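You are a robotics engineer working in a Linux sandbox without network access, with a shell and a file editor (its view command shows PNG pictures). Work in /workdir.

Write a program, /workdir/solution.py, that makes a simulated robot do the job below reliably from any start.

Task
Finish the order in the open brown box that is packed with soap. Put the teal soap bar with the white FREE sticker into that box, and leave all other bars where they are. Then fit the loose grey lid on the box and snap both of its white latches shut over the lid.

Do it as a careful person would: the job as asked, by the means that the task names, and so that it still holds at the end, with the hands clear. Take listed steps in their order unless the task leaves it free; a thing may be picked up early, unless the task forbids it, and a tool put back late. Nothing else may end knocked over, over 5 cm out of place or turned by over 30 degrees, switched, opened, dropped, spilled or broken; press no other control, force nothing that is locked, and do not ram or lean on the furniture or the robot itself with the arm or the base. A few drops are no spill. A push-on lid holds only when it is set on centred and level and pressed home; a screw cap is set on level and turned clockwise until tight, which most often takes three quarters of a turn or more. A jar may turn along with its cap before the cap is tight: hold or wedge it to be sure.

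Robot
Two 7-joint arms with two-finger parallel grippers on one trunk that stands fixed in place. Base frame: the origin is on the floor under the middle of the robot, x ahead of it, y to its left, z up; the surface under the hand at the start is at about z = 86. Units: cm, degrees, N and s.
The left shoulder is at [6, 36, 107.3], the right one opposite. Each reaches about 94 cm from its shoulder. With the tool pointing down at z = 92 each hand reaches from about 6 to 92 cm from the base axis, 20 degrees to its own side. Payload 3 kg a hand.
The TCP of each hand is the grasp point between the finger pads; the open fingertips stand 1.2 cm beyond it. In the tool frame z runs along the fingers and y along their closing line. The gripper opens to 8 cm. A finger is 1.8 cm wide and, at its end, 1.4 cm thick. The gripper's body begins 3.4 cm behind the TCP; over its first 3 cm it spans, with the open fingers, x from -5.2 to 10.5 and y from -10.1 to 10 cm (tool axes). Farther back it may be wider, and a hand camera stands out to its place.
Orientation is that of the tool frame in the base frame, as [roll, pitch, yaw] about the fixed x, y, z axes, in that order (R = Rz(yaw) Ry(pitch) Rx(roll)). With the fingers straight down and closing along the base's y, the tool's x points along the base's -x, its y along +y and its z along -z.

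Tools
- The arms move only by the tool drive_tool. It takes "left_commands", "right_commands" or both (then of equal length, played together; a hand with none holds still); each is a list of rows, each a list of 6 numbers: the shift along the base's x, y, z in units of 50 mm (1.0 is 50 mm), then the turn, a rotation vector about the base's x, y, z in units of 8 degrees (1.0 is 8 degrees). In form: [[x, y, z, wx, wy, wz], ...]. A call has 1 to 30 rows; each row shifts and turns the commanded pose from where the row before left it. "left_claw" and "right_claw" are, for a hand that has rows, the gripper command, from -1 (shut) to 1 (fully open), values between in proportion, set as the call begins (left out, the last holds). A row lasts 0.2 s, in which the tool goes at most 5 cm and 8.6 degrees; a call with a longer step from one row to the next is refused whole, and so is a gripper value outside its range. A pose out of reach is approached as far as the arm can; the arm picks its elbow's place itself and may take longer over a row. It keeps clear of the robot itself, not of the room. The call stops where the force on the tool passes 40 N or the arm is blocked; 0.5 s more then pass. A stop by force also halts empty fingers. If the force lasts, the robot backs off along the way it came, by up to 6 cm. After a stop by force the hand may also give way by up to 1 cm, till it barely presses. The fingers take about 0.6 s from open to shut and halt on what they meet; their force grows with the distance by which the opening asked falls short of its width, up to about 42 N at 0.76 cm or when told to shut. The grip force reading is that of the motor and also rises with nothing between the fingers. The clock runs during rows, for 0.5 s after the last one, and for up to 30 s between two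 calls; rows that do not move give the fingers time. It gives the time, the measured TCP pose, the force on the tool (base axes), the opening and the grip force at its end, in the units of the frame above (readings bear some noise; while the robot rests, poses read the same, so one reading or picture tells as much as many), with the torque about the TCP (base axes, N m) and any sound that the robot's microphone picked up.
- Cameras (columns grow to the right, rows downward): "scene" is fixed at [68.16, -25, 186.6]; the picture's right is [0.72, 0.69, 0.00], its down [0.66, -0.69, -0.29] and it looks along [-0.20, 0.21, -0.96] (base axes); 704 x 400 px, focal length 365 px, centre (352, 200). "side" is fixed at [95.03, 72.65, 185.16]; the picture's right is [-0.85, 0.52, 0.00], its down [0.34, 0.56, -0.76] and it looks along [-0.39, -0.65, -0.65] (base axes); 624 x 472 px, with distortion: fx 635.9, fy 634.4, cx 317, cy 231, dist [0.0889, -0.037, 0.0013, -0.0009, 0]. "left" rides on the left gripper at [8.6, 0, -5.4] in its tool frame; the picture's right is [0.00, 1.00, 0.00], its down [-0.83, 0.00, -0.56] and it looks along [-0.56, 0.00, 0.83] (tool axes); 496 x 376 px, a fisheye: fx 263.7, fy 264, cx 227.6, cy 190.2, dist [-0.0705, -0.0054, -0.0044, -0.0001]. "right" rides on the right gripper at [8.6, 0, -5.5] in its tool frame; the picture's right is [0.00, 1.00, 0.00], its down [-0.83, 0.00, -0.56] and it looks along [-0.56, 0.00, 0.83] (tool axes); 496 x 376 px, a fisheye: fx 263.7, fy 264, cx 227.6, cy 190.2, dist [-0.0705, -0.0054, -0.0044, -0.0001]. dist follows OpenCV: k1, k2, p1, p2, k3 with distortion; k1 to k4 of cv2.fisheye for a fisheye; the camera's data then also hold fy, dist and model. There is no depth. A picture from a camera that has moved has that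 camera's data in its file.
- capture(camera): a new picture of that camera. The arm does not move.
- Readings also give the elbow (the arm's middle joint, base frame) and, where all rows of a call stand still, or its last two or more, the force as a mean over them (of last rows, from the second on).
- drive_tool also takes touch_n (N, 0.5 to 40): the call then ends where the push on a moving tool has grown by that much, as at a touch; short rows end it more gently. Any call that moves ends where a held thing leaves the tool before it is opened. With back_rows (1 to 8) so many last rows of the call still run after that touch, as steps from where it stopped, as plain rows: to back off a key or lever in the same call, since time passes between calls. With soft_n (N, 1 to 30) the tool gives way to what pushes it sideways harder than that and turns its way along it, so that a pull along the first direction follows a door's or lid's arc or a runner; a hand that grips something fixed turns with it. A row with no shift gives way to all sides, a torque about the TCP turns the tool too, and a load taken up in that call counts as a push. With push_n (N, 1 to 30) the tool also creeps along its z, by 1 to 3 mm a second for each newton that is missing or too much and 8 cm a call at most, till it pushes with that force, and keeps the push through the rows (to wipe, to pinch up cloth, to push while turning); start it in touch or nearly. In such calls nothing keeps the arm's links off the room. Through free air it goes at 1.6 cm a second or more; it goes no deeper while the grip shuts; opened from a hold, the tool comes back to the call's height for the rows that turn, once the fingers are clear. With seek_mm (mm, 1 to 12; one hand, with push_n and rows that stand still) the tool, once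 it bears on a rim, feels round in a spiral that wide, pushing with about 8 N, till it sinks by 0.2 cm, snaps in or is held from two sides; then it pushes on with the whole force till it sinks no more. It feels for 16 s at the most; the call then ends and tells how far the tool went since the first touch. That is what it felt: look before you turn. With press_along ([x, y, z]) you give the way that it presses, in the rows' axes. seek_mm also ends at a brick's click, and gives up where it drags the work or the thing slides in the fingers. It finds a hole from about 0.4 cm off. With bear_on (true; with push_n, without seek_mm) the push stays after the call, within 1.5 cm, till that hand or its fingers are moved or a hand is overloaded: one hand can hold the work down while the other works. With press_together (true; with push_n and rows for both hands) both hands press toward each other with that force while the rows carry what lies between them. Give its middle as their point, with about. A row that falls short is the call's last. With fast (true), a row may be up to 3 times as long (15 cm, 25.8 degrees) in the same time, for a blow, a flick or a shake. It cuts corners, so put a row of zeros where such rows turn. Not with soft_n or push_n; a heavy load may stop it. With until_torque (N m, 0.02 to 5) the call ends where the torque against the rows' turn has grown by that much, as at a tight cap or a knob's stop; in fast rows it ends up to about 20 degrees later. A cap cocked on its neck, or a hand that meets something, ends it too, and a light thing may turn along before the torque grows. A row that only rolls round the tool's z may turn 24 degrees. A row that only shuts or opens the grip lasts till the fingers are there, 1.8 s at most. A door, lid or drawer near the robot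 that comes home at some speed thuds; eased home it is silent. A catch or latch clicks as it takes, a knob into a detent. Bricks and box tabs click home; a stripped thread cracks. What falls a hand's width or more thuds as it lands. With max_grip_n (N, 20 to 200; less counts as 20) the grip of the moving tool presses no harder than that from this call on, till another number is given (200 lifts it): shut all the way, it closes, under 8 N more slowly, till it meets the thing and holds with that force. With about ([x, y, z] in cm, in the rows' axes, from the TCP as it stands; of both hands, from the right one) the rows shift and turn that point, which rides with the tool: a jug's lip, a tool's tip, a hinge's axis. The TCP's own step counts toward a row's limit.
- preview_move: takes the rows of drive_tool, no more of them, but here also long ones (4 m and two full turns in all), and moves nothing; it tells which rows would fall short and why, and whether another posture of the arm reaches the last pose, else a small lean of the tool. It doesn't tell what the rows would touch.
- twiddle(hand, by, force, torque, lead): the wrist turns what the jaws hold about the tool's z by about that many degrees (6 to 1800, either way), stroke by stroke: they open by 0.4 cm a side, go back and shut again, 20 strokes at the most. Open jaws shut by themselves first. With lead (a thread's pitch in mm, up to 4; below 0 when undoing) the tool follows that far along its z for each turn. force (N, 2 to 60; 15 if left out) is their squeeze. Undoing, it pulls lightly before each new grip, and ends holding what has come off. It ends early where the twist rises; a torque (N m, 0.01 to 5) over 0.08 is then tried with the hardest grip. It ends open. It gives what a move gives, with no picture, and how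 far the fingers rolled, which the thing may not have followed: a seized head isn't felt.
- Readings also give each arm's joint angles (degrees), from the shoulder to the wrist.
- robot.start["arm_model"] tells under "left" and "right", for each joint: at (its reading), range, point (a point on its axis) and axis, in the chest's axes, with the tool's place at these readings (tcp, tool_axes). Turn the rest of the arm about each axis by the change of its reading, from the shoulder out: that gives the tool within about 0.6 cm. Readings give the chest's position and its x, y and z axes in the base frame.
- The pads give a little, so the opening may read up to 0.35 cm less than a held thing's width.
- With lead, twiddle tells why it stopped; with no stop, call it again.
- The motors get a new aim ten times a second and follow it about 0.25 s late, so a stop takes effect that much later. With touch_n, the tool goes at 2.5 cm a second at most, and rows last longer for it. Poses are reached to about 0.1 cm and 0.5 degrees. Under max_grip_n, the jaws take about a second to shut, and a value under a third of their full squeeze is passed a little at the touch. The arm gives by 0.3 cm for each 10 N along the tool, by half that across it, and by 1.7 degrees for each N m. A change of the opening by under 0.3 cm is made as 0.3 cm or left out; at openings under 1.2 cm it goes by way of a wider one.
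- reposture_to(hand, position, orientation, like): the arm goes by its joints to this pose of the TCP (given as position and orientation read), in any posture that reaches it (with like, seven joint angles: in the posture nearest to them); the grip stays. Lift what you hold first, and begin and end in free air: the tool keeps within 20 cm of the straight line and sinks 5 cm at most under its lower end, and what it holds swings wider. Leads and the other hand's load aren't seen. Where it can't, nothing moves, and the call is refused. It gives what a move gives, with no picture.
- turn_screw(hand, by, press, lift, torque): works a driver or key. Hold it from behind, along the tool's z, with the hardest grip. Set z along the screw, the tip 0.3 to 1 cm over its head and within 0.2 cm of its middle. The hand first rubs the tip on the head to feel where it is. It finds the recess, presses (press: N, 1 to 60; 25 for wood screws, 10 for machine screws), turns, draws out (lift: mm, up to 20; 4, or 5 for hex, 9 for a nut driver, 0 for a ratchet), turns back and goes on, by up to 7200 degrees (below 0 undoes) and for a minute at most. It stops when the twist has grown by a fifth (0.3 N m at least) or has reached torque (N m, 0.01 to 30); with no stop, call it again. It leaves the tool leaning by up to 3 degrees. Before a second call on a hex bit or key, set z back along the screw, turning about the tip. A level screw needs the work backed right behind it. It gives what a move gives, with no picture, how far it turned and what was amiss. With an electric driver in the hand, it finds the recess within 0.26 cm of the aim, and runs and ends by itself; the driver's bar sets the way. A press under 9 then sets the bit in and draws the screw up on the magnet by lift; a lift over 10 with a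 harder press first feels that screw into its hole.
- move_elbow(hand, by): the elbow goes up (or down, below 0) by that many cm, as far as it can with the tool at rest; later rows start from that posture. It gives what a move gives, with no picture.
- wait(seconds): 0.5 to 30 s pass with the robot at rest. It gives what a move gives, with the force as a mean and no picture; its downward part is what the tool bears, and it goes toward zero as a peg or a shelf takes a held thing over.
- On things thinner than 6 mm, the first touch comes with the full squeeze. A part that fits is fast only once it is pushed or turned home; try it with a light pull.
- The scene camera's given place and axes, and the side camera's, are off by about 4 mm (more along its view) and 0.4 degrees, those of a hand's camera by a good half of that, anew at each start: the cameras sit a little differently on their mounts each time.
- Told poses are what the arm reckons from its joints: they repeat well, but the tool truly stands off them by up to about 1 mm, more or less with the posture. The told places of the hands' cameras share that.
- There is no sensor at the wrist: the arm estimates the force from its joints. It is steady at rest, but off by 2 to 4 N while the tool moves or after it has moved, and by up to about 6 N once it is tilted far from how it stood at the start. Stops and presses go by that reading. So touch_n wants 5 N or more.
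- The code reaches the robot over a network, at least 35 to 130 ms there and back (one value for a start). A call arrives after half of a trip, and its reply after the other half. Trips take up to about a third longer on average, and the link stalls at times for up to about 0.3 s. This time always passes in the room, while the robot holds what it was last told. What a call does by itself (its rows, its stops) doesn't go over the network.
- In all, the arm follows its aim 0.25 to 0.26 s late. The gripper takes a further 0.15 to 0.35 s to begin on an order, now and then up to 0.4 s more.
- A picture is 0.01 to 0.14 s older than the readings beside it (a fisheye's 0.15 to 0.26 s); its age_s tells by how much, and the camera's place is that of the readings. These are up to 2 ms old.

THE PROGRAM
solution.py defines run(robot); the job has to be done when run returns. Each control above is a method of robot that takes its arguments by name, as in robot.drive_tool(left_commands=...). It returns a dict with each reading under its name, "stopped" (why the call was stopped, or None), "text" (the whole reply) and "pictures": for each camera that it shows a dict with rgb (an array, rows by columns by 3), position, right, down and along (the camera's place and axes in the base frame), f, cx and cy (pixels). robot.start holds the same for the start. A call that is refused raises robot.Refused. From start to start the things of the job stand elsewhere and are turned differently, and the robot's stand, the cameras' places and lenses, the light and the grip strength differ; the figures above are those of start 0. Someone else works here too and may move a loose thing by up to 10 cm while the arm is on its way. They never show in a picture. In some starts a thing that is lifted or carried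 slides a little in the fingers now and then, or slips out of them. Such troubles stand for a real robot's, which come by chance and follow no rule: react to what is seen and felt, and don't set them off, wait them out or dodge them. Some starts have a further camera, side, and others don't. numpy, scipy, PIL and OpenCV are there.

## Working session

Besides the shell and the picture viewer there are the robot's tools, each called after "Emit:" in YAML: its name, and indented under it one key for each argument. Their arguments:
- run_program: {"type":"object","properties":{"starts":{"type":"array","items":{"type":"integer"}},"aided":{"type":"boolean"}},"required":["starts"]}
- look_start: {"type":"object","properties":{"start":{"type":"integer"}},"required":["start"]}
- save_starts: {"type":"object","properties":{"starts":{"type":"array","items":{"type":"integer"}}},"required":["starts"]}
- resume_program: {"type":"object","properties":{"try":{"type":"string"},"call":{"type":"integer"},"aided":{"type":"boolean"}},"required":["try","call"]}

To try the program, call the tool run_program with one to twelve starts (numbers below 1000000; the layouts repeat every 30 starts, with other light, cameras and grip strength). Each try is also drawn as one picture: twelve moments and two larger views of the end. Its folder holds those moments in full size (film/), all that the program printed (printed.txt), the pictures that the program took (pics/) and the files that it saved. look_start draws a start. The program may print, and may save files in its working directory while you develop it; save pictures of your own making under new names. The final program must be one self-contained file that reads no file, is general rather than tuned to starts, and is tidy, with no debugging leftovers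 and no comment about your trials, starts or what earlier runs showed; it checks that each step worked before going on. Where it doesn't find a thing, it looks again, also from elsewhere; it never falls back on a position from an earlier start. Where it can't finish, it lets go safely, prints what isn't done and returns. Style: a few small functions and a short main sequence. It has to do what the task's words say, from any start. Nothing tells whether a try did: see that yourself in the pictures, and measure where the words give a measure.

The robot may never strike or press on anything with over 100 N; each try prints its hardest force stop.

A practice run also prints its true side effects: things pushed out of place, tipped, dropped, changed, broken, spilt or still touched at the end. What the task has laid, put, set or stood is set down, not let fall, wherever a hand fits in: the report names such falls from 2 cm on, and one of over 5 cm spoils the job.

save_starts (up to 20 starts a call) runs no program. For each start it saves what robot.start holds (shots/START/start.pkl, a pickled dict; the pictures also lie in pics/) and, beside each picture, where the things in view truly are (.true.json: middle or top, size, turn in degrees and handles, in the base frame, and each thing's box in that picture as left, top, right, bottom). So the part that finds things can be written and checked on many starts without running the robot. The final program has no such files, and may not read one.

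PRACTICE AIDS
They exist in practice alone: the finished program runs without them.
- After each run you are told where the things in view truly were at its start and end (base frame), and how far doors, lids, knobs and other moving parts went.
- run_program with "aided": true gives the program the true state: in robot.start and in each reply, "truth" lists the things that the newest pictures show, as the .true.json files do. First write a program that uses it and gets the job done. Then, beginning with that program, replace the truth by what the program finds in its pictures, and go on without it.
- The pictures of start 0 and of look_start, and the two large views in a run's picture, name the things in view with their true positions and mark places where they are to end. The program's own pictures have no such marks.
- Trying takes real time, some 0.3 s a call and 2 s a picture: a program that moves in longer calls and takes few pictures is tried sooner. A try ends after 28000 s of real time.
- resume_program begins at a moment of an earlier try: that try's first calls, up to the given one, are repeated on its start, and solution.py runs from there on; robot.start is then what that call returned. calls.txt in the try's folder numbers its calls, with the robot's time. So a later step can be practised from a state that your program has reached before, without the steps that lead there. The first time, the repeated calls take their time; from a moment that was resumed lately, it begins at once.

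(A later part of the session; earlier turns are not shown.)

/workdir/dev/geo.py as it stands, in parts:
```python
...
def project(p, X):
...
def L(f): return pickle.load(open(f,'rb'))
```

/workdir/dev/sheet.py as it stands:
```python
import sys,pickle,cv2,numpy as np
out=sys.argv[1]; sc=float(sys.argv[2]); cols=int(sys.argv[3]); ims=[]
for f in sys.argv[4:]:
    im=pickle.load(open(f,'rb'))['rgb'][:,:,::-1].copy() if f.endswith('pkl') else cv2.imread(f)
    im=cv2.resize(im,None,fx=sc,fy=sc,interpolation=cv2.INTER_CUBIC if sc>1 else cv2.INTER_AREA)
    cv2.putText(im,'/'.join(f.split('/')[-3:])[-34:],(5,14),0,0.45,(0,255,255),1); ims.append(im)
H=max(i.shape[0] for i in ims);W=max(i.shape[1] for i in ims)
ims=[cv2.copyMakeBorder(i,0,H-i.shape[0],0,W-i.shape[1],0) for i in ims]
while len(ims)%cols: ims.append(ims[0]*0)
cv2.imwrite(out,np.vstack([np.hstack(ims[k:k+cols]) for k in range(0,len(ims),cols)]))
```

Emit:
run_program:
  starts: [1,3,4,13]
  aided: true

```text
start 1: the program ran to its end; ended at 81 s after 77 calls; force stops 0; side effects: none; picture: runs/007_start1/film.png
truly, at the start (base frame, cm): stickered soap bar middle [43.6, 35.7, 87.0], turned -41.0 degrees; storage box middle [73.7, -3.3, 93.0], turned -88.0 degrees; left box-one latch middle [73.1, 11.6, 98.2], turned to 170.0 degrees (shut 0.0, open 170.0); right box-one latch middle [74.2, -18.1, 98.2], turned to 170.0 degrees (shut 0.0, open 170.0); soap bar middle [71.2, 2.6, 93.6], turned -88.0 degrees; soap bar middle [71.6, -9.0, 93.6], turned -87.0 degrees; soap bar middle [70.5, 2.5, 91.5], turned -88.0 degrees; box lid middle [49.0, 0.0, 86.7], turned -90.0 degrees; soap bar middle [71.0, -9.1, 91.5], turned -88.0 degrees; soap bar middle [70.1, 2.4, 89.4],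 turned -88.0 degrees
truly, at the end (base frame, cm): stickered soap bar middle [71.5, 2.4, 95.7], turned -87.0 degrees; storage box middle [73.7, -3.3, 93.0], turned -88.0 degrees; left box-one latch middle [73.2, 10.5, 100.1], turned to -0.0 degrees (shut 0.0, open 170.0); right box-one latch middle [74.2, -17.1, 100.1], turned to -0.0 degrees (shut 0.0, open 170.0); box lid middle [73.7, -3.3, 99.6], turned -88.0 degrees; soap bar middle [78.3, 3.0, 93.6], turned -89.0 degrees; soap bar middle [88.8, 19.7, 87.0], turned -89.0 degrees
truly, parts that move: left box-one latch turns from 0 (shut) to 170 (open) degrees: 170 at the start, -0 to 170 on the way, -0 at the end; right box-one latch turns from 0 (shut) to 170 (open) degrees: 170 at the start, -0 to 170 on the way, -0 at the end
-88.0 0
pre left t 54.9 [72.9, 17.96, 103.99] [-179.8, 45.0, 92.4] F [0.3, 0.9, -1.6] op 0.0 21.8 stop  []
pre left t 55.8 [72.91, 16.96, 96.72] [180.0, 45.1, 92.1] F [0.3, 0.1, -0.4] op 0.0 21.5 stop  []
elbow [29.3, 36.1, 130.19] [-5.4, 31.3, 15.0, 97.2, 47.0, 54.7, -109.9]
sweep 2.9 -2.5 left t 57.8 [73.03, 13.75, 96.56] [-179.9, 45.0, 92.3] F [-0.9, 1.2, -2.0] op 0.0 22.5 stop  []
sweep 2.9 2 left t 60.3 [73.08, 13.84, 100.97] [-179.9, 45.0, 92.3] F [-1.4, -0.4, -2.0] op 0.0 21.8 stop  []
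sweep 1.5 3.3 left t 61.9 [73.13, 12.48, 102.49] [-179.9, 45.0, 92.2] F [-1.4, 0.9, -1.5] op 0.0 22.0 stop  []
sweep -1 3.3 left t 63.6 [73.12, 9.97, 102.34] [179.4, 44.7, 91.8] F [-0.8, 1.2, -2.0] op 0.0 21.7 stop  ['heard: click']
sweep -1 2.4 left t 64.5 [73.19, 9.92, 102.09] [179.8, 45.3, 92.0] F [-3.0, -0.2, 9.7] op 0.0 21.6 stop  []
off left t 65.5 [73.02, 12.92, 106.5] [-179.6, 44.9, 92.7] F [-0.8, -0.5, -0.9] op 0.0 21.8 stop  []
watch left t 67.2 [73.14, 12.68, 122.05] [-179.9, 15.2, 92.2] F [-1.1, 0.6, -1.3] op 7.96 0.0 stop  []
  > latched | box lid [73.7, -3.3, 99.6] -88.0 0 | left box- [73.2, 10.5, 100.1] -0.0  | right box [74.2, -18.1, 98.2] 170.0  | stickered [71.5, 2.4, 95.7] -87.0 0 | storage b [73.7, -3.3, 93.0] -88.0 0
pre right t 69.0 [74.56, -24.49, 104.13] [-180.0, 45.0, -87.8] F [-1.4, 0.4, 3.1] op 0.0 20.6 stop  []
pre right t 69.9 [74.45, -23.47, 96.64] [-179.9, 45.0, -87.6] F [-0.8, 1.8, 2.7] op 0.0 20.5 stop  []
elbow [30.61, -42.1, 127.9] [-23.2, 37.8, 30.1, 91.4, 31.9, 59.7, -108.5]
sweep 2.9 -2.5 right t 71.8 [74.44, -20.49, 96.5] [180.0, 44.9, -87.8] F [0.7, -0.2, 1.9] op 0.0 20.2 stop  []
sweep 2.9 2 right t 74.4 [74.35, -20.42, 101.11] [180.0, 44.9, -87.8] F [-0.4, 0.9, 1.3] op 0.0 20.7 stop  []
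sweep 1.5 3.3 right t 75.7 [74.3, -19.07, 102.36] [180.0, 44.9, -87.8] F [-0.4, 0.3, 2.2] op 0.0 20.8 stop  []
sweep -1 3.3 right t 77.6 [74.14, -16.49, 102.36] [179.7, 45.3, -88.0] F [-1.8, 0.1, 3.6] op 0.0 21.0 stop  ['heard: click']
sweep -1 2.4 right t 78.5 [74.14, -16.53, 102.17] [-179.7, 45.0, -87.5] F [-5.8, 1.1, 15.4] op 0.0 21.0 stop  []
off right t 79.5 [74.4, -19.57, 106.47] [179.9, 44.9, -88.3] F [1.8, 0.5, 1.4] op 0.0 21.3 stop  []
watch right t 81.1 [74.3, -19.3, 122.11] [-180.0, 15.0, -87.7] F [0.0, 0.2, 1.2] op 7.96 0.0 stop  []
  > latched | box lid [73.7, -3.3, 99.6] -88.0 0 | left box- [73.2, 10.5, 100.1] -0.0  | right box [74.2, -17.1, 100.1] -0.0  | stickered [71.5, 2.4, 95.7] -87.0 0 | storage b [73.7, -3.3, 93.0] -88.0 0

start 3: the program ran to its end; ended at 82 s after 80 calls; force stops 0; side effects: none; picture: runs/007_start3/film.png
truly, at the start (base frame, cm): stickered soap bar middle [71.7, 22.5, 87.0], turned 19.0 degrees; storage box middle [63.7, -13.2, 93.0], turned -88.0 degrees; left box-one latch middle [63.1, 1.6, 98.2], turned to 170.0 degrees (shut 0.0, open 170.0); right box-one latch middle [64.2, -28.1, 98.2], turned to 170.0 degrees (shut 0.0, open 170.0); soap bar middle [61.6, -18.9, 93.6], turned -87.0 degrees; soap bar middle [61.0, -19.1, 91.5], turned -88.0 degrees; soap bar middle [68.9, -18.7, 93.7], turned -86.0 degrees; soap bar middle [60.6, -19.2, 89.4], turned -88.0 degrees; soap bar middle [68.5, -18.9, 91.6], turned -87.0 degrees; soap bar middle [61.2, -7.3, 93.6], turned -88.0 degrees
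truly, at the end (base frame, cm): stickered soap bar middle [61.6, -7.3, 95.7], turned -88.0 degrees; storage box middle [63.7, -13.3, 93.0], turned -88.0 degrees; left box-one latch middle [63.2, 0.5, 100.1], turned to -0.0 degrees (shut 0.0, open 170.0); right box-one latch middle [64.2, -27.1, 100.1], turned to -0.0 degrees (shut 0.0, open 170.0); box lid middle [63.7, -13.3, 99.6], turned -88.0 degrees; soap bar middle [78.8, 9.7, 87.0], turned -89.0 degrees
truly, parts that move: left box-one latch turns from 0 (shut) to 170 (open) degrees: 170 at the start, -0 to 170 on the way, -0 at the end; right box-one latch turns from 0 (shut) to 170 (open) degrees: 170 at the start, -0 to 170 on the way, -0 at the end
0.9, 1.3, 0.1] op 0.0 23.8 stop  []
pre left t 56.8 [62.81, 6.87, 96.66] [179.9, 45.0, 92.1] F [-0.7, 0.7, 1.4] op 0.0 23.9 stop  []
elbow [24.48, 34.39, 134.2] [-7.9, 21.2, 30.3, 116.3, 53.0, 39.8, -109.3]
sweep 2.9 -2.5 left t 59.3 [63.21, 4.13, 96.53] [-179.9, 44.9, 92.5] F [0.1, 1.1, 0.3] op 0.0 24.4 stop  []
sweep 2.9 2 left t 61.8 [62.95, 3.98, 101.16] [-179.8, 45.3, 92.1] F [-0.4, 1.0, -0.6] op 0.0 23.9 stop  []
sweep 1.5 3.3 left t 63.1 [63.17, 2.48, 102.45] [-179.9, 44.8, 92.5] F [-1.4, 1.1, -0.2] op 0.0 24.4 stop  []
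sweep -1 3.3 left t 64.7 [63.08, 0.05, 102.32] [-179.9, 45.2, 92.1] F [-0.3, 1.5, 0.6] op 0.0 24.2 stop  ['heard: click']
sweep -1 2.4 left t 66.0 [63.21, 0.05, 102.1] [179.8, 44.9, 91.8] F [-1.8, 0.9, 1.7] op 0.0 24.2 stop stopped in row 2 (left hand): the force on the tool changed by as much []
off left t 66.9 [63.02, 3.02, 107.0] [180.0, 44.9, 92.4] F [-0.4, -0.3, -0.9] op 0.0 24.2 stop  []
watch left t 68.6 [63.13, 2.79, 122.07] [-179.9, 15.2, 92.3] F [0.4, 0.6, -0.4] op 8.01 0.1 stop  []
  > latched | box lid [63.7, -13.3, 99.6] -88.0 0 | left box- [63.2, 0.5, 100.1] -0.0  | right box [64.2, -28.1, 98.2] 170.0  | stickered [61.6, -7.3, 95.7] -88.0 0 | storage b [63.7, -13.3, 93.0] -88.0 0
pre right t 70.4 [64.55, -34.44, 104.1] [-179.9, 45.1, -87.7] F [1.0, 1.9, -1.8] op 0.0 24.3 stop  []
pre right t 71.5 [64.44, -33.44, 96.54] [-179.9, 45.0, -87.7] F [1.3, 2.1, -1.5] op 0.0 24.6 stop  []
elbow [24.19, -38.82, 134.28] [-8.0, 19.6, -1.5, 111.9, 48.5, 69.0, -128.4]
sweep 2.9 -2.5 right t 73.4 [64.38, -30.36, 96.66] [-179.8, 45.0, -87.7] F [1.5, 1.8, -0.9] op 0.0 24.0 stop  []
sweep 2.9 2 right t 75.8 [64.37, -30.39, 101.11] [179.4, 44.9, -88.3] F [1.8, 3.3, -3.1] op 0.0 24.0 stop  []
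sweep 1.5 3.3 right t 77.1 [64.29, -28.93, 102.35] [-179.9, 44.9, -87.8] F [0.5, 0.4, -2.3] op 0.0 24.4 stop  []
sweep -1 3.3 right t 78.6 [64.14, -26.4, 102.34] [-179.9, 44.9, -87.8] F [1.2, 0.1, -1.4] op 0.0 23.9 stop  ['heard: click']
sweep -1 2.4 right t 79.6 [64.2, -26.42, 102.11] [-179.7, 45.0, -87.7] F [-1.6, 1.9, 8.9] op 0.0 24.4 stop  []
off right t 80.5 [64.37, -29.49, 106.56] [179.9, 44.9, -87.4] F [2.2, 1.6, -2.2] op 0.0 24.4 stop  []
watch right t 82.0 [64.32, -29.24, 121.99] [-179.9, 15.3, -88.3] F [1.2, 1.1, -1.0] op 7.98 0.0 stop  []
  > latched | box lid [63.7, -13.3, 99.6] -88.0 0 | left box- [63.2, 0.5, 100.1] -0.0  | right box [64.2, -27.1, 100.1] -0.0  | stickered [61.6, -7.3, 95.7] -88.0 0 | storage b [63.7, -13.3, 93.0] -88.0 0

start 4: the program ran to its end; ended at 87 s after 77 calls; force stops 0; side effects: none; picture: runs/007_start4/film.png
truly, at the start (base frame, cm): stickered soap bar middle [59.4, 32.0, 87.0], turned -178.0 degrees; storage box middle [73.7, -13.3, 93.0], turned -88.0 degrees; left box-one latch middle [73.1, 1.6, 98.2], turned to 170.0 degrees (shut 0.0, open 170.0); right box-one latch middle [74.2, -28.1, 98.2], turned to 170.0 degrees (shut 0.0, open 170.0); soap bar middle [71.6, -19.0, 93.6], turned -87.0 degrees; box lid middle [49.0, -10.0, 86.7], turned -90.0 degrees; soap bar middle [71.0, -19.1, 91.5], turned -88.0 degrees; soap bar middle [71.2, -7.4, 93.6], turned -88.0 degrees; soap bar middle [70.6, -19.2, 89.4], turned -88.0 degrees; soap bar middle [70.5, -7.5, 91.5], turned -88.0 degrees; soap bar middle [70.2, -19.2, 87.3], turned -88.0 degrees; soap bar middle [78.8, -18.7, 93.7], turned -86.0 degrees; soap bar middle [70.1, -7.6, 89.4], turned -88.0 degrees
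truly, at the end (base frame, cm): storage box middle [73.7, -13.3, 93.0], turned -88.0 degrees; left box-one latch middle [73.1, 0.5, 100.1], turned to -0.0 degrees (shut 0.0, open 170.0); right box-one latch middle [74.2, -27.1, 100.1], turned to -0.0 degrees (shut 0.0, open 170.0); box lid middle [73.7, -13.3, 99.6], turned -88.0 degrees; soap bar middle [88.8, 9.7, 87.0], turned -89.0 degrees
truly, parts that move: left box-one latch turns from 0 (shut) to 170 (open) degrees: 170 at the start, -0 to 170 on the way, -0 at the end; right box-one latch turns from 0 (shut) to 170 (open) degrees: 170 at the start, -0 to 170 on the way, -0 at the end
0
pre left t 57.5 [72.85, 7.81, 104.1] [179.9, 44.9, 91.9] F [-0.4, 0.3, -0.7] op 0.0 21.6 stop  []
pre left t 59.3 [72.96, 7.04, 96.54] [-179.8, 45.3, 92.6] F [-0.1, 0.1, -1.5] op 0.0 22.0 stop  []
elbow [30.78, 34.18, 128.5] [-3.6, 36.0, 24.3, 93.7, 42.0, 46.1, -100.9]
sweep 2.9 -2.5 left t 61.3 [72.99, 3.88, 96.63] [-179.9, 44.7, 92.0] F [0.4, 1.5, -1.1] op 0.0 21.8 stop  []
sweep 2.9 2 left t 63.7 [73.11, 3.78, 101.22] [179.5, 44.8, 92.1] F [-0.6, 0.7, -2.0] op 0.0 21.8 stop  []
sweep 1.5 3.3 left t 65.0 [73.1, 2.48, 102.3] [-179.9, 45.1, 92.2] F [0.0, 0.6, -1.5] op 0.0 22.0 stop  []
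sweep -1 3.3 left t 66.8 [73.24, 0.03, 102.57] [180.0, 45.1, 92.1] F [0.5, 3.6, 1.1] op 0.0 22.1 stop  []
sweep -1 2.4 left t 68.0 [73.17, -0.13, 102.1] [179.6, 45.3, 91.9] F [-1.8, 2.8, 12.2] op 0.0 21.7 stop  ['heard: click']
off left t 69.0 [73.02, 2.94, 106.29] [-179.4, 44.6, 92.5] F [-1.0, 0.1, -2.7] op 0.0 22.1 stop  []
watch left t 70.9 [73.04, 2.76, 122.15] [179.7, 15.2, 92.5] F [0.4, 0.7, -0.2] op 8.0 0.0 stop  []
  > latched | box lid [73.7, -13.3, 99.6] -88.0 0 | left box- [73.2, 0.5, 100.1] -0.0  | right box [74.2, -28.1, 98.2] 170.0  | stickered [71.4, -7.6, 95.7] 92.0 0 | storage b [73.7, -13.3, 93.0] -88.0 0
pre right t 73.4 [74.51, -34.43, 104.23] [-179.7, 44.6, -87.8] F [-1.2, -0.1, -4.0] op 0.0 21.4 stop  []
pre right t 75.2 [74.51, -33.69, 96.49] [179.8, 45.2, -88.2] F [-1.2, -2.0, -2.0] op 0.0 22.5 stop  []
elbow [30.32, -43.81, 127.6] [-24.2, 37.6, 20.1, 87.4, 34.9, 69.3, -115.4]
sweep 2.9 -2.5 right t 77.1 [74.36, -30.39, 96.59] [179.7, 45.2, -87.6] F [-1.4, 0.1, -2.7] op 0.0 22.1 stop  []
sweep 2.9 2 right t 79.7 [74.35, -30.45, 101.13] [179.9, 45.2, -88.1] F [-1.2, -1.4, -2.7] op 0.0 22.2 stop  []
sweep 1.5 3.3 right t 81.1 [74.32, -29.03, 102.47] [-179.6, 44.6, -87.7] F [-0.9, -3.5, -2.2] op 0.0 21.7 stop  []
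sweep -1 3.3 right t 82.8 [74.24, -26.52, 102.32] [179.7, 45.2, -87.7] F [-1.9, -1.0, -2.6] op 0.0 21.5 stop  ['heard: click']
sweep -1 2.4 right t 83.8 [74.21, -26.55, 102.13] [-179.3, 45.0, -87.6] F [-1.1, 0.7, 7.2] op 0.0 22.0 stop  []
off right t 84.8 [74.31, -29.56, 106.57] [179.4, 45.1, -88.0] F [-1.5, -1.7, -2.0] op 0.0 21.3 stop  []
watch right t 86.6 [74.26, -29.3, 121.95] [-179.7, 14.6, -87.9] F [0.1, -2.2, -2.9] op 8.0 0.1 stop  []
  > latched | box lid [73.7, -13.3, 99.6] -88.0 0 | left box- [73.1, 0.5, 100.1] -0.0  | right box [74.2, -27.1, 100.1] -0.0  | stickered [71.4, -7.6, 95.7] 92.0 0 | storage b [73.7, -13.3, 93.0] -88.0 0

start 13: the program ran to its end; ended at 80 s after 77 calls; force stops 0; side effects: none; picture: runs/007_start13/film.png
truly, at the start (base frame, cm): stickered soap bar middle [29.9, 28.0, 87.0], turned -89.0 degrees; storage box middle [63.7, -3.3, 93.0], turned -88.0 degrees; left box-one latch middle [63.1, 11.6, 98.2], turned to 170.0 degrees (shut 0.0, open 170.0); right box-one latch middle [64.2, -18.1, 98.2], turned to 170.0 degrees (shut 0.0, open 170.0); soap bar middle [61.6, -8.9, 93.6], turned -87.0 degrees; soap bar middle [61.0, -9.1, 91.5], turned -88.0 degrees; soap bar middle [68.9, -8.7, 93.7], turned -86.0 degrees; soap bar middle [60.6, -9.2, 89.4], turned -88.0 degrees; soap bar middle [61.2, 2.6, 93.6], turned -88.0 degrees; soap bar middle [68.5, -8.9, 91.6], turned -87.0 degrees; soap bar middle [60.2, -9.2, 87.3], turned -88.0 degrees; soap bar middle [60.5, 2.5, 91.5], turned -88.0 degrees; soap bar middle [68.1, -9.0, 89.5], turned -87.0 degrees; soap bar middle [68.4, 3.0, 93.7], turned -89.0 degrees; soap bar middle [60.1, 2.4, 89.4], turned -88.0 degrees; soap bar middle [67.6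, -8.9, 87.4], turned -86.0 degrees
truly, at the end (base frame, cm): stickered soap bar middle [29.9, 28.0, 87.0], turned -89.0 degrees; storage box middle [63.7, -3.3, 93.0], turned -88.0 degrees; left box-one latch middle [63.2, 10.5, 100.1], turned to -0.0 degrees (shut 0.0, open 170.0); right box-one latch middle [64.2, -17.1, 100.1], turned to -0.0 degrees (shut 0.0, open 170.0); soap bar middle [61.2, 2.6, 93.6], turned -88.0 degrees; soap bar middle [61.6, -9.0, 93.6], turned -87.0 degrees; soap bar middle [68.4, 3.0, 93.6], turned -89.0 degrees; soap bar middle [68.8, -8.7, 93.6], turned -87.0 degrees; soap bar middle [61.0, -9.1, 91.5], turned -88.0 degrees; soap bar middle [60.5, 2.5, 91.5], turned -88.0 degrees; soap bar middle [68.4, -8.9, 91.5], turned -87.0 degrees; soap bar middle [68.0, 2.8, 91.5], turned -88.0 degrees; soap bar middle [60.6, -9.2, 89.4], turned -88.0 degrees; soap bar middle [60.1, 2.4, 89.4], turned -88.0 degrees; soap bar middle [68.0, -9.0, 89.4], turned -87.0 degrees; soap bar middle [67.6, 2.7, 89.4], turned -89.0 degrees
truly, parts that move: left box-one latch turns from 0 (shut) to 170 (open) degrees: 170 at the start, -0 to 170 on the way, -0 at the end; right box-one latch turns from 0 (shut) to 170 (open) degrees: 170 at the start, -0 to 170 on the way, -0 at the end
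tickered [29.9, 28.0, 87.0] -89.0 0 | storage b [63.7, -3.3, 93.0] -88.0 0
pre left t 53.7 [62.91, 18.05, 104.09] [180.0, 44.9, 92.1] F [-1.3, 2.4, -0.3] op 0.0 30.9 stop  []
pre left t 54.8 [62.97, 16.86, 96.64] [-180.0, 45.0, 92.0] F [1.3, 1.2, 0.4] op 0.0 30.9 stop  []
elbow [26.41, 61.2, 111.19] [114.3, -81.9, -93.7, 119.9, -52.3, 48.1, -48.8]
sweep 2.9 -2.5 left t 56.8 [62.97, 13.92, 96.54] [-179.9, 44.9, 92.7] F [1.8, 1.5, -0.6] op 0.0 30.9 stop  []
sweep 2.9 2 left t 59.4 [63.09, 13.8, 101.14] [-180.0, 44.9, 92.3] F [0.1, 2.8, 1.6] op 0.0 30.7 stop  []
sweep 1.5 3.3 left t 60.8 [63.11, 12.47, 102.38] [179.5, 45.2, 91.9] F [-0.1, 4.8, 2.6] op 0.0 31.2 stop  []
sweep -1 3.3 left t 62.7 [63.17, 9.94, 102.35] [-179.3, 45.1, 92.6] F [1.3, 4.1, -1.3] op 0.0 30.6 stop  ['heard: click']
sweep -1 2.4 left t 63.6 [63.18, 9.96, 102.08] [179.6, 45.2, 92.0] F [-0.9, 3.3, 12.3] op 0.0 31.2 stop  []
off left t 64.7 [63.07, 12.9, 106.58] [-180.0, 44.9, 92.2] F [-1.7, 4.2, 1.0] op 0.0 31.5 stop  []
watch left t 66.3 [63.14, 12.82, 121.92] [-179.5, 14.9, 92.1] F [-1.8, 2.5, 1.0] op 7.96 0.0 stop  []
  > latched | left box- [63.2, 10.5, 100.1] -0.0  | right box [64.2, -18.1, 98.2] 170.0  | stickered [29.9, 28.0, 87.0] -89.0 0 | storage b [63.7, -3.3, 93.0] -88.0 0
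pre right t 68.1 [64.5, -24.57, 104.19] [-179.7, 45.0, -87.8] F [-0.5, 0.8, -1.3] op 0.0 31.1 stop  []
pre right t 69.1 [64.43, -23.42, 96.61] [-179.9, 45.2, -87.6] F [0.3, 0.1, 0.1] op 0.0 31.3 stop  []
elbow [23.8, -36.6, 134.7] [-5.0, 18.5, 6.7, 114.5, 51.5, 60.7, -122.9]
sweep 2.9 -2.5 right t 70.9 [64.43, -20.49, 96.47] [179.8, 45.2, -87.8] F [-1.4, 0.0, -0.1] op 0.0 30.9 stop  []
sweep 2.9 2 right t 73.5 [64.34, -20.42, 101.12] [-179.9, 44.8, -87.6] F [-0.7, 0.6, -0.7] op 0.0 30.7 stop  []
sweep 1.5 3.3 right t 74.9 [64.3, -18.95, 102.4] [-179.8, 44.8, -87.6] F [-0.7, -0.4, -0.6] op 0.0 31.3 stop  []
sweep -1 3.3 right t 76.5 [64.18, -16.53, 102.38] [179.7, 45.2, -87.9] F [-2.0, -1.9, 1.7] op 0.0 31.4 stop  ['heard: click']
sweep -1 2.4 right t 77.5 [64.21, -16.58, 102.14] [-179.8, 45.3, -88.1] F [-4.7, -0.7, 13.7] op 0.0 30.8 stop  []
off right t 78.5 [64.3, -19.59, 106.49] [179.8, 44.5, -87.8] F [0.1, 0.2, -0.9] op 0.0 31.0 stop  []
watch right t 80.1 [64.35, -19.37, 121.92] [179.7, 15.2, -88.3] F [-1.4, -0.1, 0.0] op 7.98 0.1 stop  []
  > latched | left box- [63.2, 10.5, 100.1] -0.0  | right box [64.2, -17.1, 100.1] -0.0  | stickered [29.9, 28.0, 87.0] -89.0 0 | storage b [63.7, -3.3, 93.0] -88.0 0
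```

```bash
cd /workdir; sed -n 7,24p runs/007_start13/printed.txt | cut -c1-230; for s in 1 3 4; do echo; grep -E "^(dn|shut|up|tobox|touch|carry|in) |hover|held|overbox|lidup|lidover" runs/007_start$s/printed.txt | sed -E 's/(left box|right box|storage b)[^|]*\|?//g' | cut -c1-150; done
```

```text
over left t 7.0 [29.92, 28.11, 96.9] [179.6, 0.4, 91.1] F [0.5, 4.3, 1.3] op 8.0 0.1 stop  []
  > hover | box lid [39.0, 0.0, 86.7] -90.0 0 | left box- [63.1, 11.6, 98.2] 170.0  | right box [64.2, -18.1, 98.2] 170.0  | stickered [29.9, 28.0, 87.0] -89.0 0 | storage b [63.7, -3.3, 93.0] -88.0 0
over left t 8.0 [29.93, 28.02, 94.75] [-180.0, 0.1, 90.8] F [-0.8, 4.6, 1.5] op 8.0 0.1 stop  []
  > hover | box lid [39.0, 0.0, 86.7] -90.0 0 | left box- [63.1, 11.6, 98.2] 170.0  | right box [64.2, -18.1, 98.2] 170.0  | stickered [29.9, 28.0, 87.0] -89.0 0 | storage b [63.7, -3.3, 93.0] -88.0 0
dn left t 9.1 [29.91, 28.04, 94.76] [180.0, -0.1, 90.7] F [-1.1, 4.5, 1.0] op 8.0 0.0 stop  []
shut left t 10.5 [29.91, 28.05, 94.75] [-180.0, -0.1, 90.9] F [-1.4, 6.2, 1.4] op 0.0 31.0 stop  []
right away right t 13.7 [52.42, -25.67, 120.1] [-179.7, 15.2, -87.8] F [-1.9, 0.4, 0.0] op 8.0 0.0 stop  []
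  > boxwatch | box lid [39.0, 0.0, 86.7] -90.0 0 | left box- [63.1, 11.6, 98.2] 170.0  | right box [64.2, -18.1, 98.2] 170.0  | stickered [29.9, 28.0, 87.0] -89.0 0 | storage b [63.7, -3.3, 93.0] -88.0 0
up left t 15.2 [29.81, 28.0, 103.97] [179.9, -0.1, 90.9] F [1.0, 3.6, 0.1] op 0.0 30.9 stop  []
  > held | box lid [39.0, 0.0, 86.7] -90.0 0 | left box- [63.1, 11.6, 98.2] 170.0  | right box [64.2, -18.1, 98.2] 170.0  | stickered [29.9, 28.0, 87.0] -89.0 0 | storage b [63.7, -3.3, 93.0] -88.0 0
tobox left t 19.2 [61.61, 3.69, 103.49] [-179.6, -0.1, 92.0] F [-0.1, 5.2, 0.5] op 0.0 31.1 stop  []
  > overbox | left box- [63.1, 11.6, 98.2] 170.0  | right box [64.2, -18.1, 98.2] 170.0  | stickered [29.9, 28.0, 87.0] -89.0 0 | storage b [63.7, -3.3, 93.0] -88.0 0
in left t 20.6 [61.35, 2.42, 98.45] [179.9, 0.3, 92.4] F [-0.7, 4.6, 1.8] op 0.0 31.1 stop  []
touch left t 23.1 [61.47, 2.49, 96.53] [180.0, 0.3, 92.4] F [0.2, 1.8, 2.7] op 0.0 31.1 stop stopped in row 9 (left hand): the force on the tool changed by as much []
open left t 24.5 [61.55, 2.43, 96.55] [179.9, 0.1, 92.4] F [0.5, 1.8, 2.2] op 7.18 0.0 stop  []
up left t 25.5 [61.36, 3.61, 100.93] [-179.9, -0.1, 92.0] F [-0.9, 2.5, 1.3] op 7.18 0.1 stop  []
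up left t 26.7 [58.34, 6.54, 112.01] [179.8, 0.0, 92.5] F [-0.2, 3.8, 0.7] op 7.18 0.0 stop  []
  > placed | left box- [63.1, 11.6, 98.2] 170.0  | right box [64.2, -18.1, 98.2] 170.0  | stickered [29.9, 28.0, 87.0] -89.0 0 | storage b [63.7, -3.3, 93.0] -88.0 0

  > hover |   stickered [43.6, 35.7, 87.0] -41.0 0 | 
  > hover | 
dn left t 8.9 [43.66, 35.69, 87.94] [180.0, -0.4, 139.0] F [-1.7, -0.7, -0.8] op 8.0 0.1 stop  []
shut left t 10.6 [43.67, 35.7, 87.94] [-180.0, -0.3, 139.0] F [-1.5, -0.7, -0.8] op 6.08 39.0 stop  []
up left t 16.5 [43.61, 35.72, 104.0] [-180.0, -0.4, 139.0] F [-0.4, -0.8, -1.3] op 6.08 37.9 stop  []
  > held | 
tobox left t 20.5 [71.49, 3.63, 103.51] [179.9, 0.2, 92.3] F [-1.3, -0.2, -1.0] op 6.08 37.7 stop  []
  > overbox |   stickered [71.5, 3.6, 102.6] -87.0 1 | 
in left t 21.8 [71.5, 2.34, 98.48] [179.9, 0.2, 92.3] F [-0.1, -1.4, -2.7] op 6.08 37.6 stop  []
touch left t 24.0 [71.49, 2.38, 96.61] [-179.9, -0.3, 92.3] F [-0.3, -1.2, 1.5] op 6.08 38.0 stop stopped in row 9 (left hand): the force on the tool 
up left t 26.1 [71.4, 3.63, 101.0] [180.0, 0.1, 92.3] F [-0.6, -0.5, -0.9] op 7.16 0.1 stop  []
up left t 28.0 [68.34, 6.53, 111.99] [180.0, 0.1, 92.3] F [-1.8, -1.1, -1.2] op 7.16 0.0 stop  []
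  > lidhover | box lid [49.0, 0.0, 86.7] -90.0 0 |   stickered [71.5, 2.4, 95.7] -87.0 0 | 
dn right t 38.0 [39.11, -0.06, 87.89] [179.8, -0.2, -89.9] F [-0.3, 0.6, 1.7] op 4.8 0.1 stop  []
shut right t 40.1 [39.1, -0.06, 87.89] [179.9, -0.1, -89.9] F [-0.1, 0.2, 2.5] op 2.16 37.8 stop  []
up right t 42.6 [39.1, 0.05, 103.99] [179.9, 0.1, -90.4] F [0.4, -1.0, 0.8] op 2.16 37.8 stop  []
  > lidup | box lid [49.1, 0.0, 102.8] -90.0 0 |   stickered [71.5, 2.4, 95.7] -87.0 0 | 
carry right t 45.9 [63.78, -3.74, 103.46] [-179.7, 0.0, -87.9] F [-0.8, -0.9, -0.6] op 2.16 38.0 stop  []
  > lidover | box lid [73.8, -3.4, 102.3] -88.0 1 |   stickered [71.5, 2.4, 95.7] -87.0 0 | 
touch right t 49.0 [63.7, -3.74, 100.82] [179.9, -0.1, -87.5] F [0.0, 0.1, 1.7] op 2.16 38.0 stop stopped in row 12 (right hand): the force on the too
up right t 51.1 [63.82, -3.73, 106.0] [180.0, 0.0, -87.9] F [-0.7, -0.1, 0.0] op 3.96 0.0 stop  []

  > hover |   stickered [71.7, 22.5, 87.0] 19.0 0 | 
  > hover |   stickered [77.1, 23.4, 87.0] 21.0 0 | 
  > hover |   stickered [77.1, 23.4, 87.0] 21.0 0 | 
dn left t 12.6 [77.15, 23.4, 87.95] [180.0, -0.3, -158.8] F [-0.8, 1.2, 0.7] op 8.01 0.1 stop  []
shut left t 14.4 [77.14, 23.4, 87.95] [180.0, -0.3, -158.8] F [-0.3, 1.1, 0.6] op 6.08 31.2 stop  []
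up left t 20.3 [77.06, 23.48, 103.88] [180.0, -0.3, -158.8] F [0.5, -0.5, -2.1] op 6.08 30.9 stop  []
  > held |   stickered [77.0, 23.5, 103.0] 21.0 0 | 
tobox left t 24.1 [61.37, -6.33, 103.56] [-179.9, 0.2, 92.4] F [-0.1, 1.2, -1.2] op 6.08 30.7 stop  []
  > overbox |   stickered [61.4, -6.2, 102.7] -88.0 0 | 
in left t 25.4 [61.5, -7.47, 98.59] [-180.0, 0.1, 92.1] F [-0.1, 0.7, -0.8] op 6.08 30.3 stop  []
touch left t 27.8 [61.58, -7.45, 96.63] [-180.0, 0.0, 92.1] F [0.1, 0.2, 1.5] op 6.08 30.9 stop stopped in row 9 (left hand): the force on the tool ch
up left t 29.9 [61.34, -6.29, 100.89] [-180.0, 0.0, 92.0] F [-0.1, 0.1, 0.0] op 7.17 0.0 stop  []
up left t 31.0 [58.4, -3.38, 112.15] [179.9, -0.1, 92.5] F [0.7, 0.0, -1.7] op 7.17 0.1 stop  []
  > lidhover | box lid [39.0, -10.0, 86.7] -90.0 0 |   stickered [61.6, -7.3, 95.7] -88.0 0 | 
dn right t 40.0 [29.13, -9.89, 87.95] [-179.9, 0.1, -89.7] F [0.3, 0.4, -0.4] op 4.79 0.1 stop  []
shut right t 41.4 [29.13, -9.89, 87.94] [-179.9, 0.1, -90.1] F [0.5, 0.9, 0.7] op 2.16 31.4 stop  []
up right t 43.7 [29.13, -10.05, 103.92] [179.9, 0.1, -90.1] F [0.6, 1.1, -2.4] op 2.16 30.7 stop  []
  > lidup | box lid [39.1, -10.1, 102.7] -90.0 0 |   stickered [61.6, -7.3, 95.7] -88.0 0 | 
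carry right t 47.0 [53.81, -13.53, 103.53] [179.9, 0.0, -87.8] F [-0.5, 0.5, -2.0] op 2.16 31.3 stop  []
  > lidover | box lid [63.9, -13.2, 102.3] -88.0 0 |   stickered [61.6, -7.3, 95.7] -88.0 0 | 
touch right t 50.0 [53.76, -13.55, 100.87] [-179.9, 0.1, -87.8] F [-1.5, 1.2, -0.3] op 2.16 31.0 stop stopped in row 11 (right hand): the force on the
up right t 52.1 [53.76, -13.59, 105.99] [-179.9, 0.1, -87.8] F [-0.3, 0.6, 0.0] op 3.98 0.1 stop  []

  > hover | 
  > hover | 
dn left t 10.6 [59.45, 31.99, 87.9] [179.6, 0.1, -178.2] F [-1.0, -0.3, 0.6] op 8.0 0.0 stop  []
shut left t 12.3 [59.44, 31.99, 87.9] [179.6, 0.1, -178.2] F [-0.5, -0.2, 0.5] op 6.08 28.1 stop  []
up left t 17.5 [59.39, 31.96, 104.07] [179.6, 0.1, -178.2] F [-0.7, 2.1, -2.6] op 6.08 27.9 stop  []
  > held | 
tobox left t 22.5 [71.52, -6.37, 103.54] [180.0, 0.3, 92.5] F [-0.7, -0.4, -1.8] op 6.04 27.4 stop  []
  > overbox |   stickered [71.5, -6.4, 102.2] 92.0 0 | 
in left t 24.6 [71.41, -7.61, 98.47] [-180.0, -0.3, 92.0] F [-0.6, 0.3, -1.2] op 6.04 27.5 stop  []
touch left t 26.7 [71.56, -7.64, 97.03] [179.9, -0.3, 92.0] F [0.3, 1.1, 1.3] op 6.04 27.7 stop stopped in row 7 (left hand): the force on the tool ch
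up left t 28.7 [71.41, -6.39, 101.08] [-180.0, 0.3, 92.0] F [0.4, 0.0, -1.0] op 7.25 0.1 stop  []
up left t 29.9 [68.41, -3.47, 111.94] [-179.8, 0.1, 92.5] F [-0.2, 1.0, 0.0] op 7.25 0.0 stop  []
  > lidhover | box lid [49.0, -10.0, 86.7] -90.0 0 |   stickered [71.4, -7.6, 95.7] 92.0 0 | 
dn right t 39.3 [39.15, -10.05, 87.89] [-179.8, 0.1, -90.1] F [-2.3, -3.1, -0.3] op 4.8 0.1 stop  []
shut right t 41.0 [39.14, -10.05, 87.88] [-179.8, 0.1, -90.1] F [-2.4, -2.9, -0.4] op 2.18 28.0 stop  []
up right t 43.4 [39.12, -9.92, 104.0] [179.7, -0.2, -90.0] F [-2.0, -0.1, -2.5] op 2.18 28.4 stop  []
  > lidup | box lid [49.1, -9.9, 102.7] -90.0 1 |   stickered [71.4, -7.6, 95.7] 92.0 0 | 
carry right t 46.9 [63.85, -13.7, 103.56] [179.9, -0.1, -87.9] F [-1.0, -0.9, -1.7] op 2.18 28.0 stop  []
  > lidover | box lid [73.8, -13.3, 102.3] -88.0 0 |   stickered [71.4, -7.6, 95.7] 92.0 0 | 
touch right t 50.0 [63.74, -13.69, 100.82] [-179.8, 0.1, -87.9] F [-4.8, 0.1, -1.0] op 2.18 28.4 stop stopped in row 11 (right hand): the force on the
up right t 52.4 [63.8, -13.75, 106.02] [179.9, 0.2, -87.5] F [0.3, -0.5, -2.8] op 3.98 0.1 stop  []
```

```bash
cd /workdir; R=runs/007_start1; ls $R | tr '\n' ' '; python3 dev/sheet.py view/a.jpg 1 4 $R/00_survey_left.pkl $R/00_survey_right.pkl $R/01_box_right.pkl $R/02_hover_left.pkl $R/03_hover_left.pkl $R/04_boxwatch_right.pkl $R/06_overbox_left.pkl $R/06_overbox_right.pkl $R/08_boxtop_left.pkl $R/09_lidlook_right.pkl $R/10_lidhover_right.pkl $R/11_lidup_left.pkl $R/12_lidover_left.pkl $R/13_lidon_left.pkl $R/15_latched_left.pkl $R/15_latched_right.pkl
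```

```text
00_survey_left.pkl 00_survey_right.pkl 00_survey_scene.pkl 01_box_right.pkl 02_hover_left.pkl 02_hover_side.pkl 03_hover_left.pkl 03_hover_side.pkl 04_boxwatch_right.pkl 05_held_left.pkl 05_held_side.pkl 06_overbox_left.pkl 06_overbox_right.pkl 07_placed_left.pkl 07_placed_right.pkl 08_boxtop_left.pkl 09_lidlook_left.pkl 09_lidlook_right.pkl 09_lidlook_scene.pkl 10_lidhover_right.pkl 10_lidhover_scene.pkl 10_lidhover_side.pkl 11_lidup_left.pkl 11_lidup_right.pkl 11_lidup_side.pkl 12_lidover_left.pkl 12_lidover_right.pkl 12_lidover_side.pkl 13_lidon_left.pkl 13_lidon_right.pkl 14_latched_left.pkl 14_latched_right.pkl 15_latched_left.pkl 15_latched_right.pkl calls.txt film film.png pics printed.txt solution.py 
```

View /workdir/view/a.jpg

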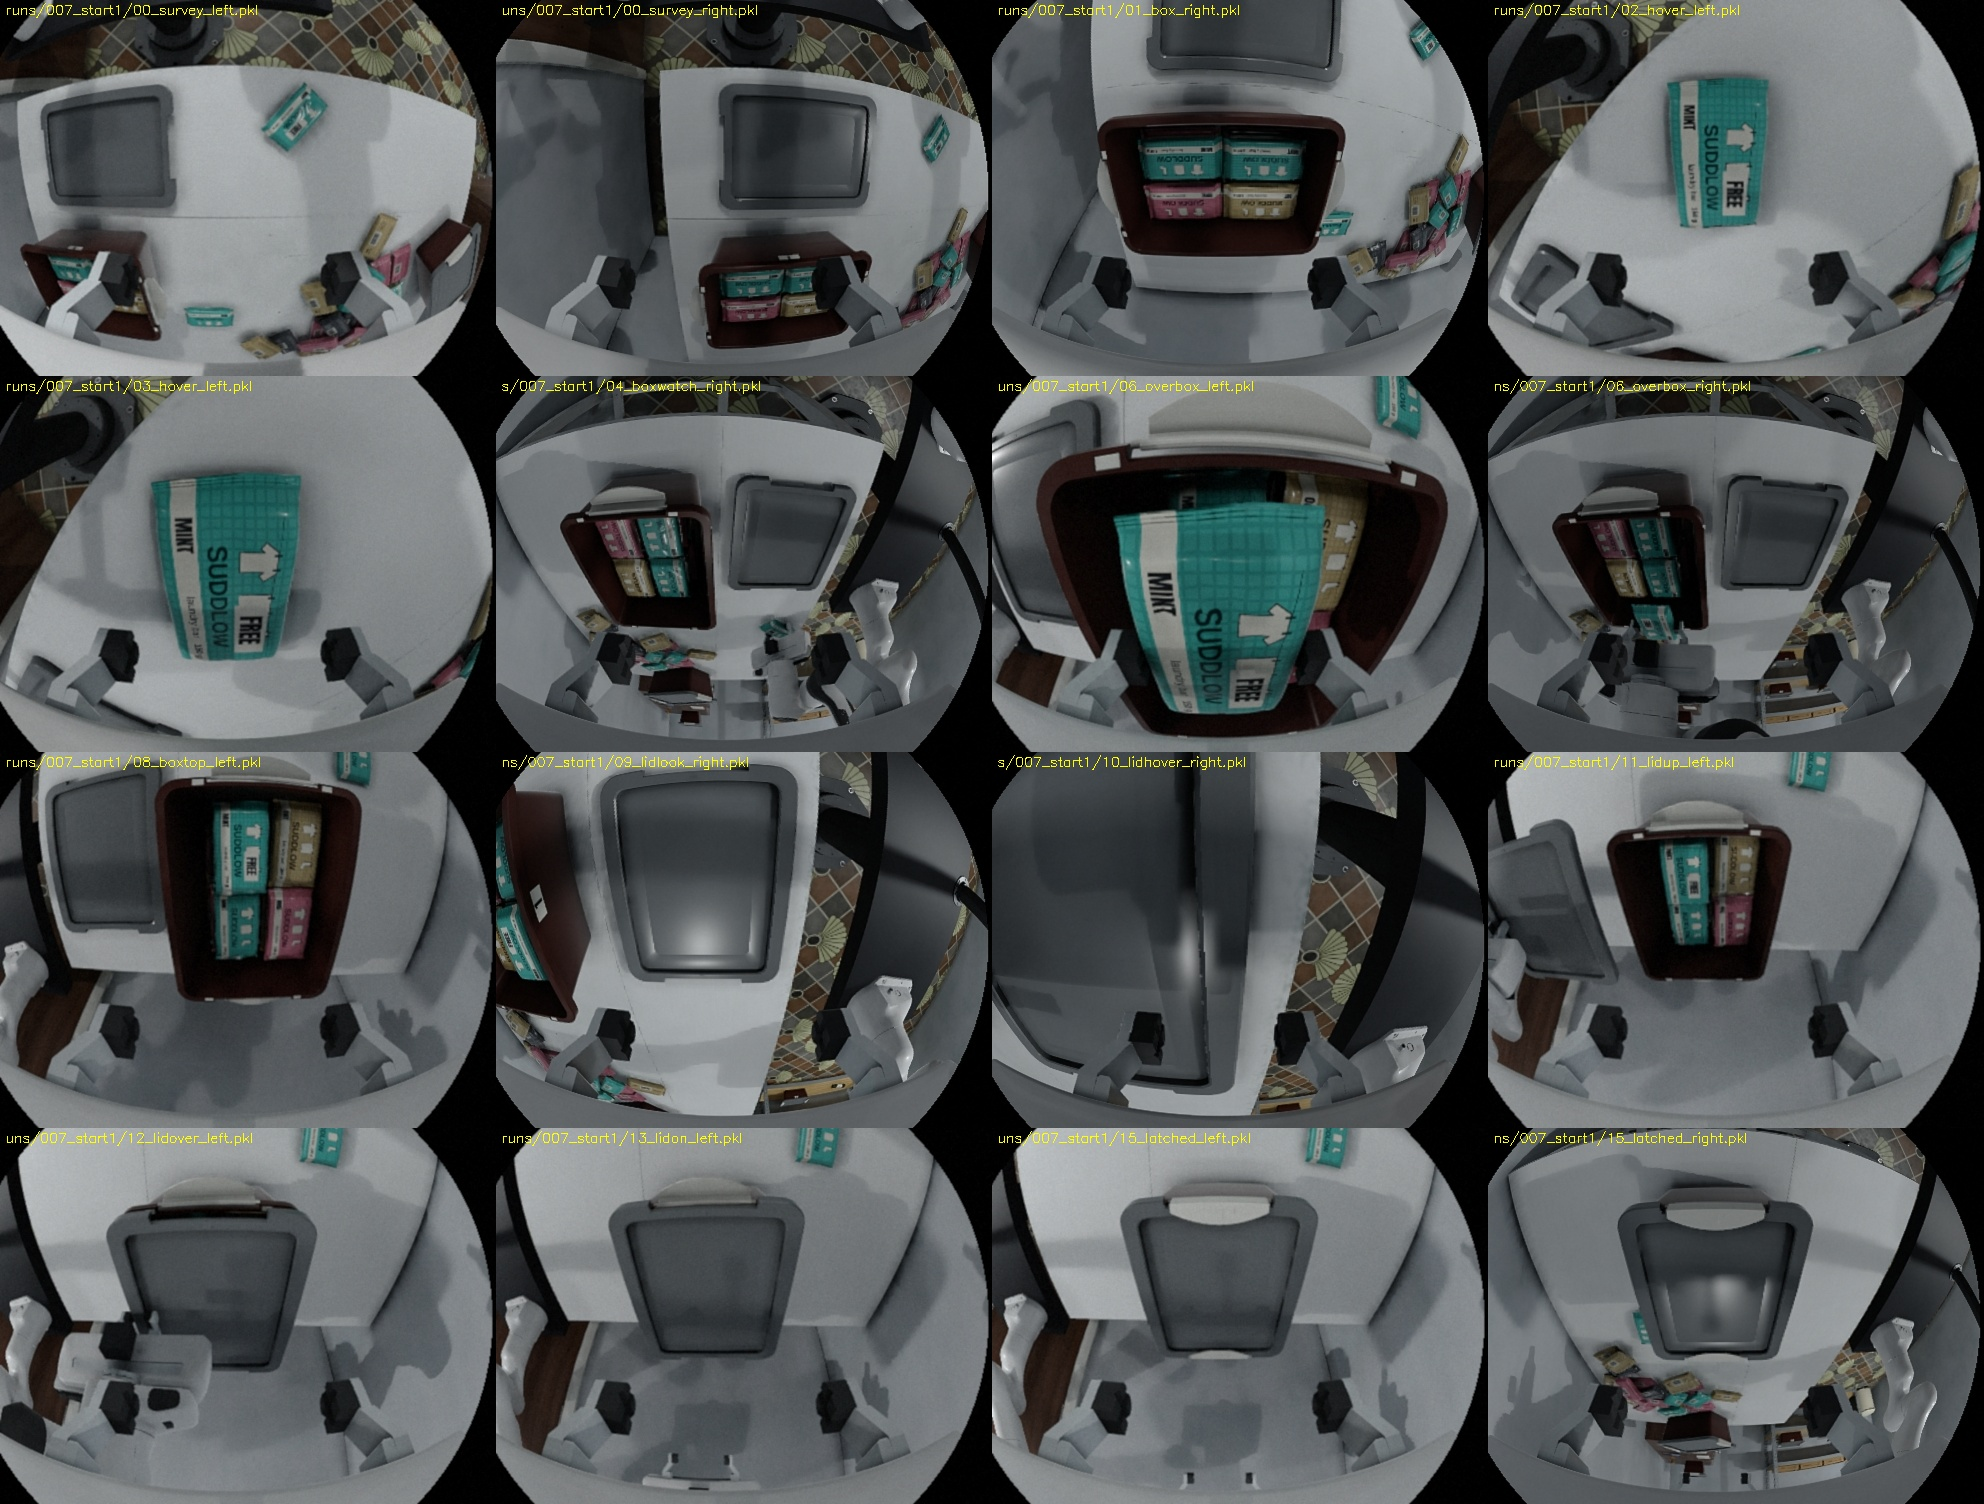

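```bash
cd /workdir; python3 - <<'E'
import sys; sys.path.insert(0,'dev')
from geo import *
def loc(p,c,yaw,z,hx,hy,res):
    a=np.radians(yaw); ex=np.array([np.cos(a),np.sin(a),0]); ey=np.array([-np.sin(a),np.cos(a),0])
    us=np.arange(-hx,hx,res); vs=-np.arange(-hy,hy,res)
    X=np.array([c[0],c[1],z])+us[None,:,None]*ex+vs[:,None,None]*ey
    U=project(p,X).astype(np.float32)
    im=cv2.remap(p['rgb'][:,:,::-1].copy(),U[...,0],U[...,1],cv2.INTER_CUBIC)
    for u in range(-int(hx),int(hx)+1):
        c_=int(round((u+hx)/res)); cv2.line(im,(c_,0),(c_,8),(0,255,255)); 
        if res<0.03 or u%2==0: cv2.putText(im,str(u),(c_-6,20),0,0.4,(0,255,255))
    for v in range(-int(hy),int(hy)+1):
        r=int(round((hy-v)/res)); cv2.line(im,(0,r),(8,r),(0,255,255)); 
        if res<0.03 or v%2==0: cv2.putText(im,str(v),(10,r+4),0,0.4,(0,255,255))
    return im
a=loc(L('runs/007_start1/03_hover_left.pkl'),(43.6,35.7),-41,88.1,7,4,0.02)
b=loc(L('runs/007_start4/02_hover_left.pkl'),(59.4,32),-178,88.1,7,4,0.02)
c=loc(L('runs/007_start1/01_box_right.pkl'),(73.7,-3.27),92.2,100,17.5,12.5,0.05)
d=loc(L('runs/007_start4/11_lidup_left.pkl'),(73.7,-13.27),92.2,100,17.5,12.5,0.05)
g=lambda x:(255*(x/255.)**0.6).astype(np.uint8)
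cv2.imwrite('view/a.jpg',np.vstack([np.hstack([a,b]),np.hstack([g(c),g(d)])]))
E
```

```text
(no output)
```

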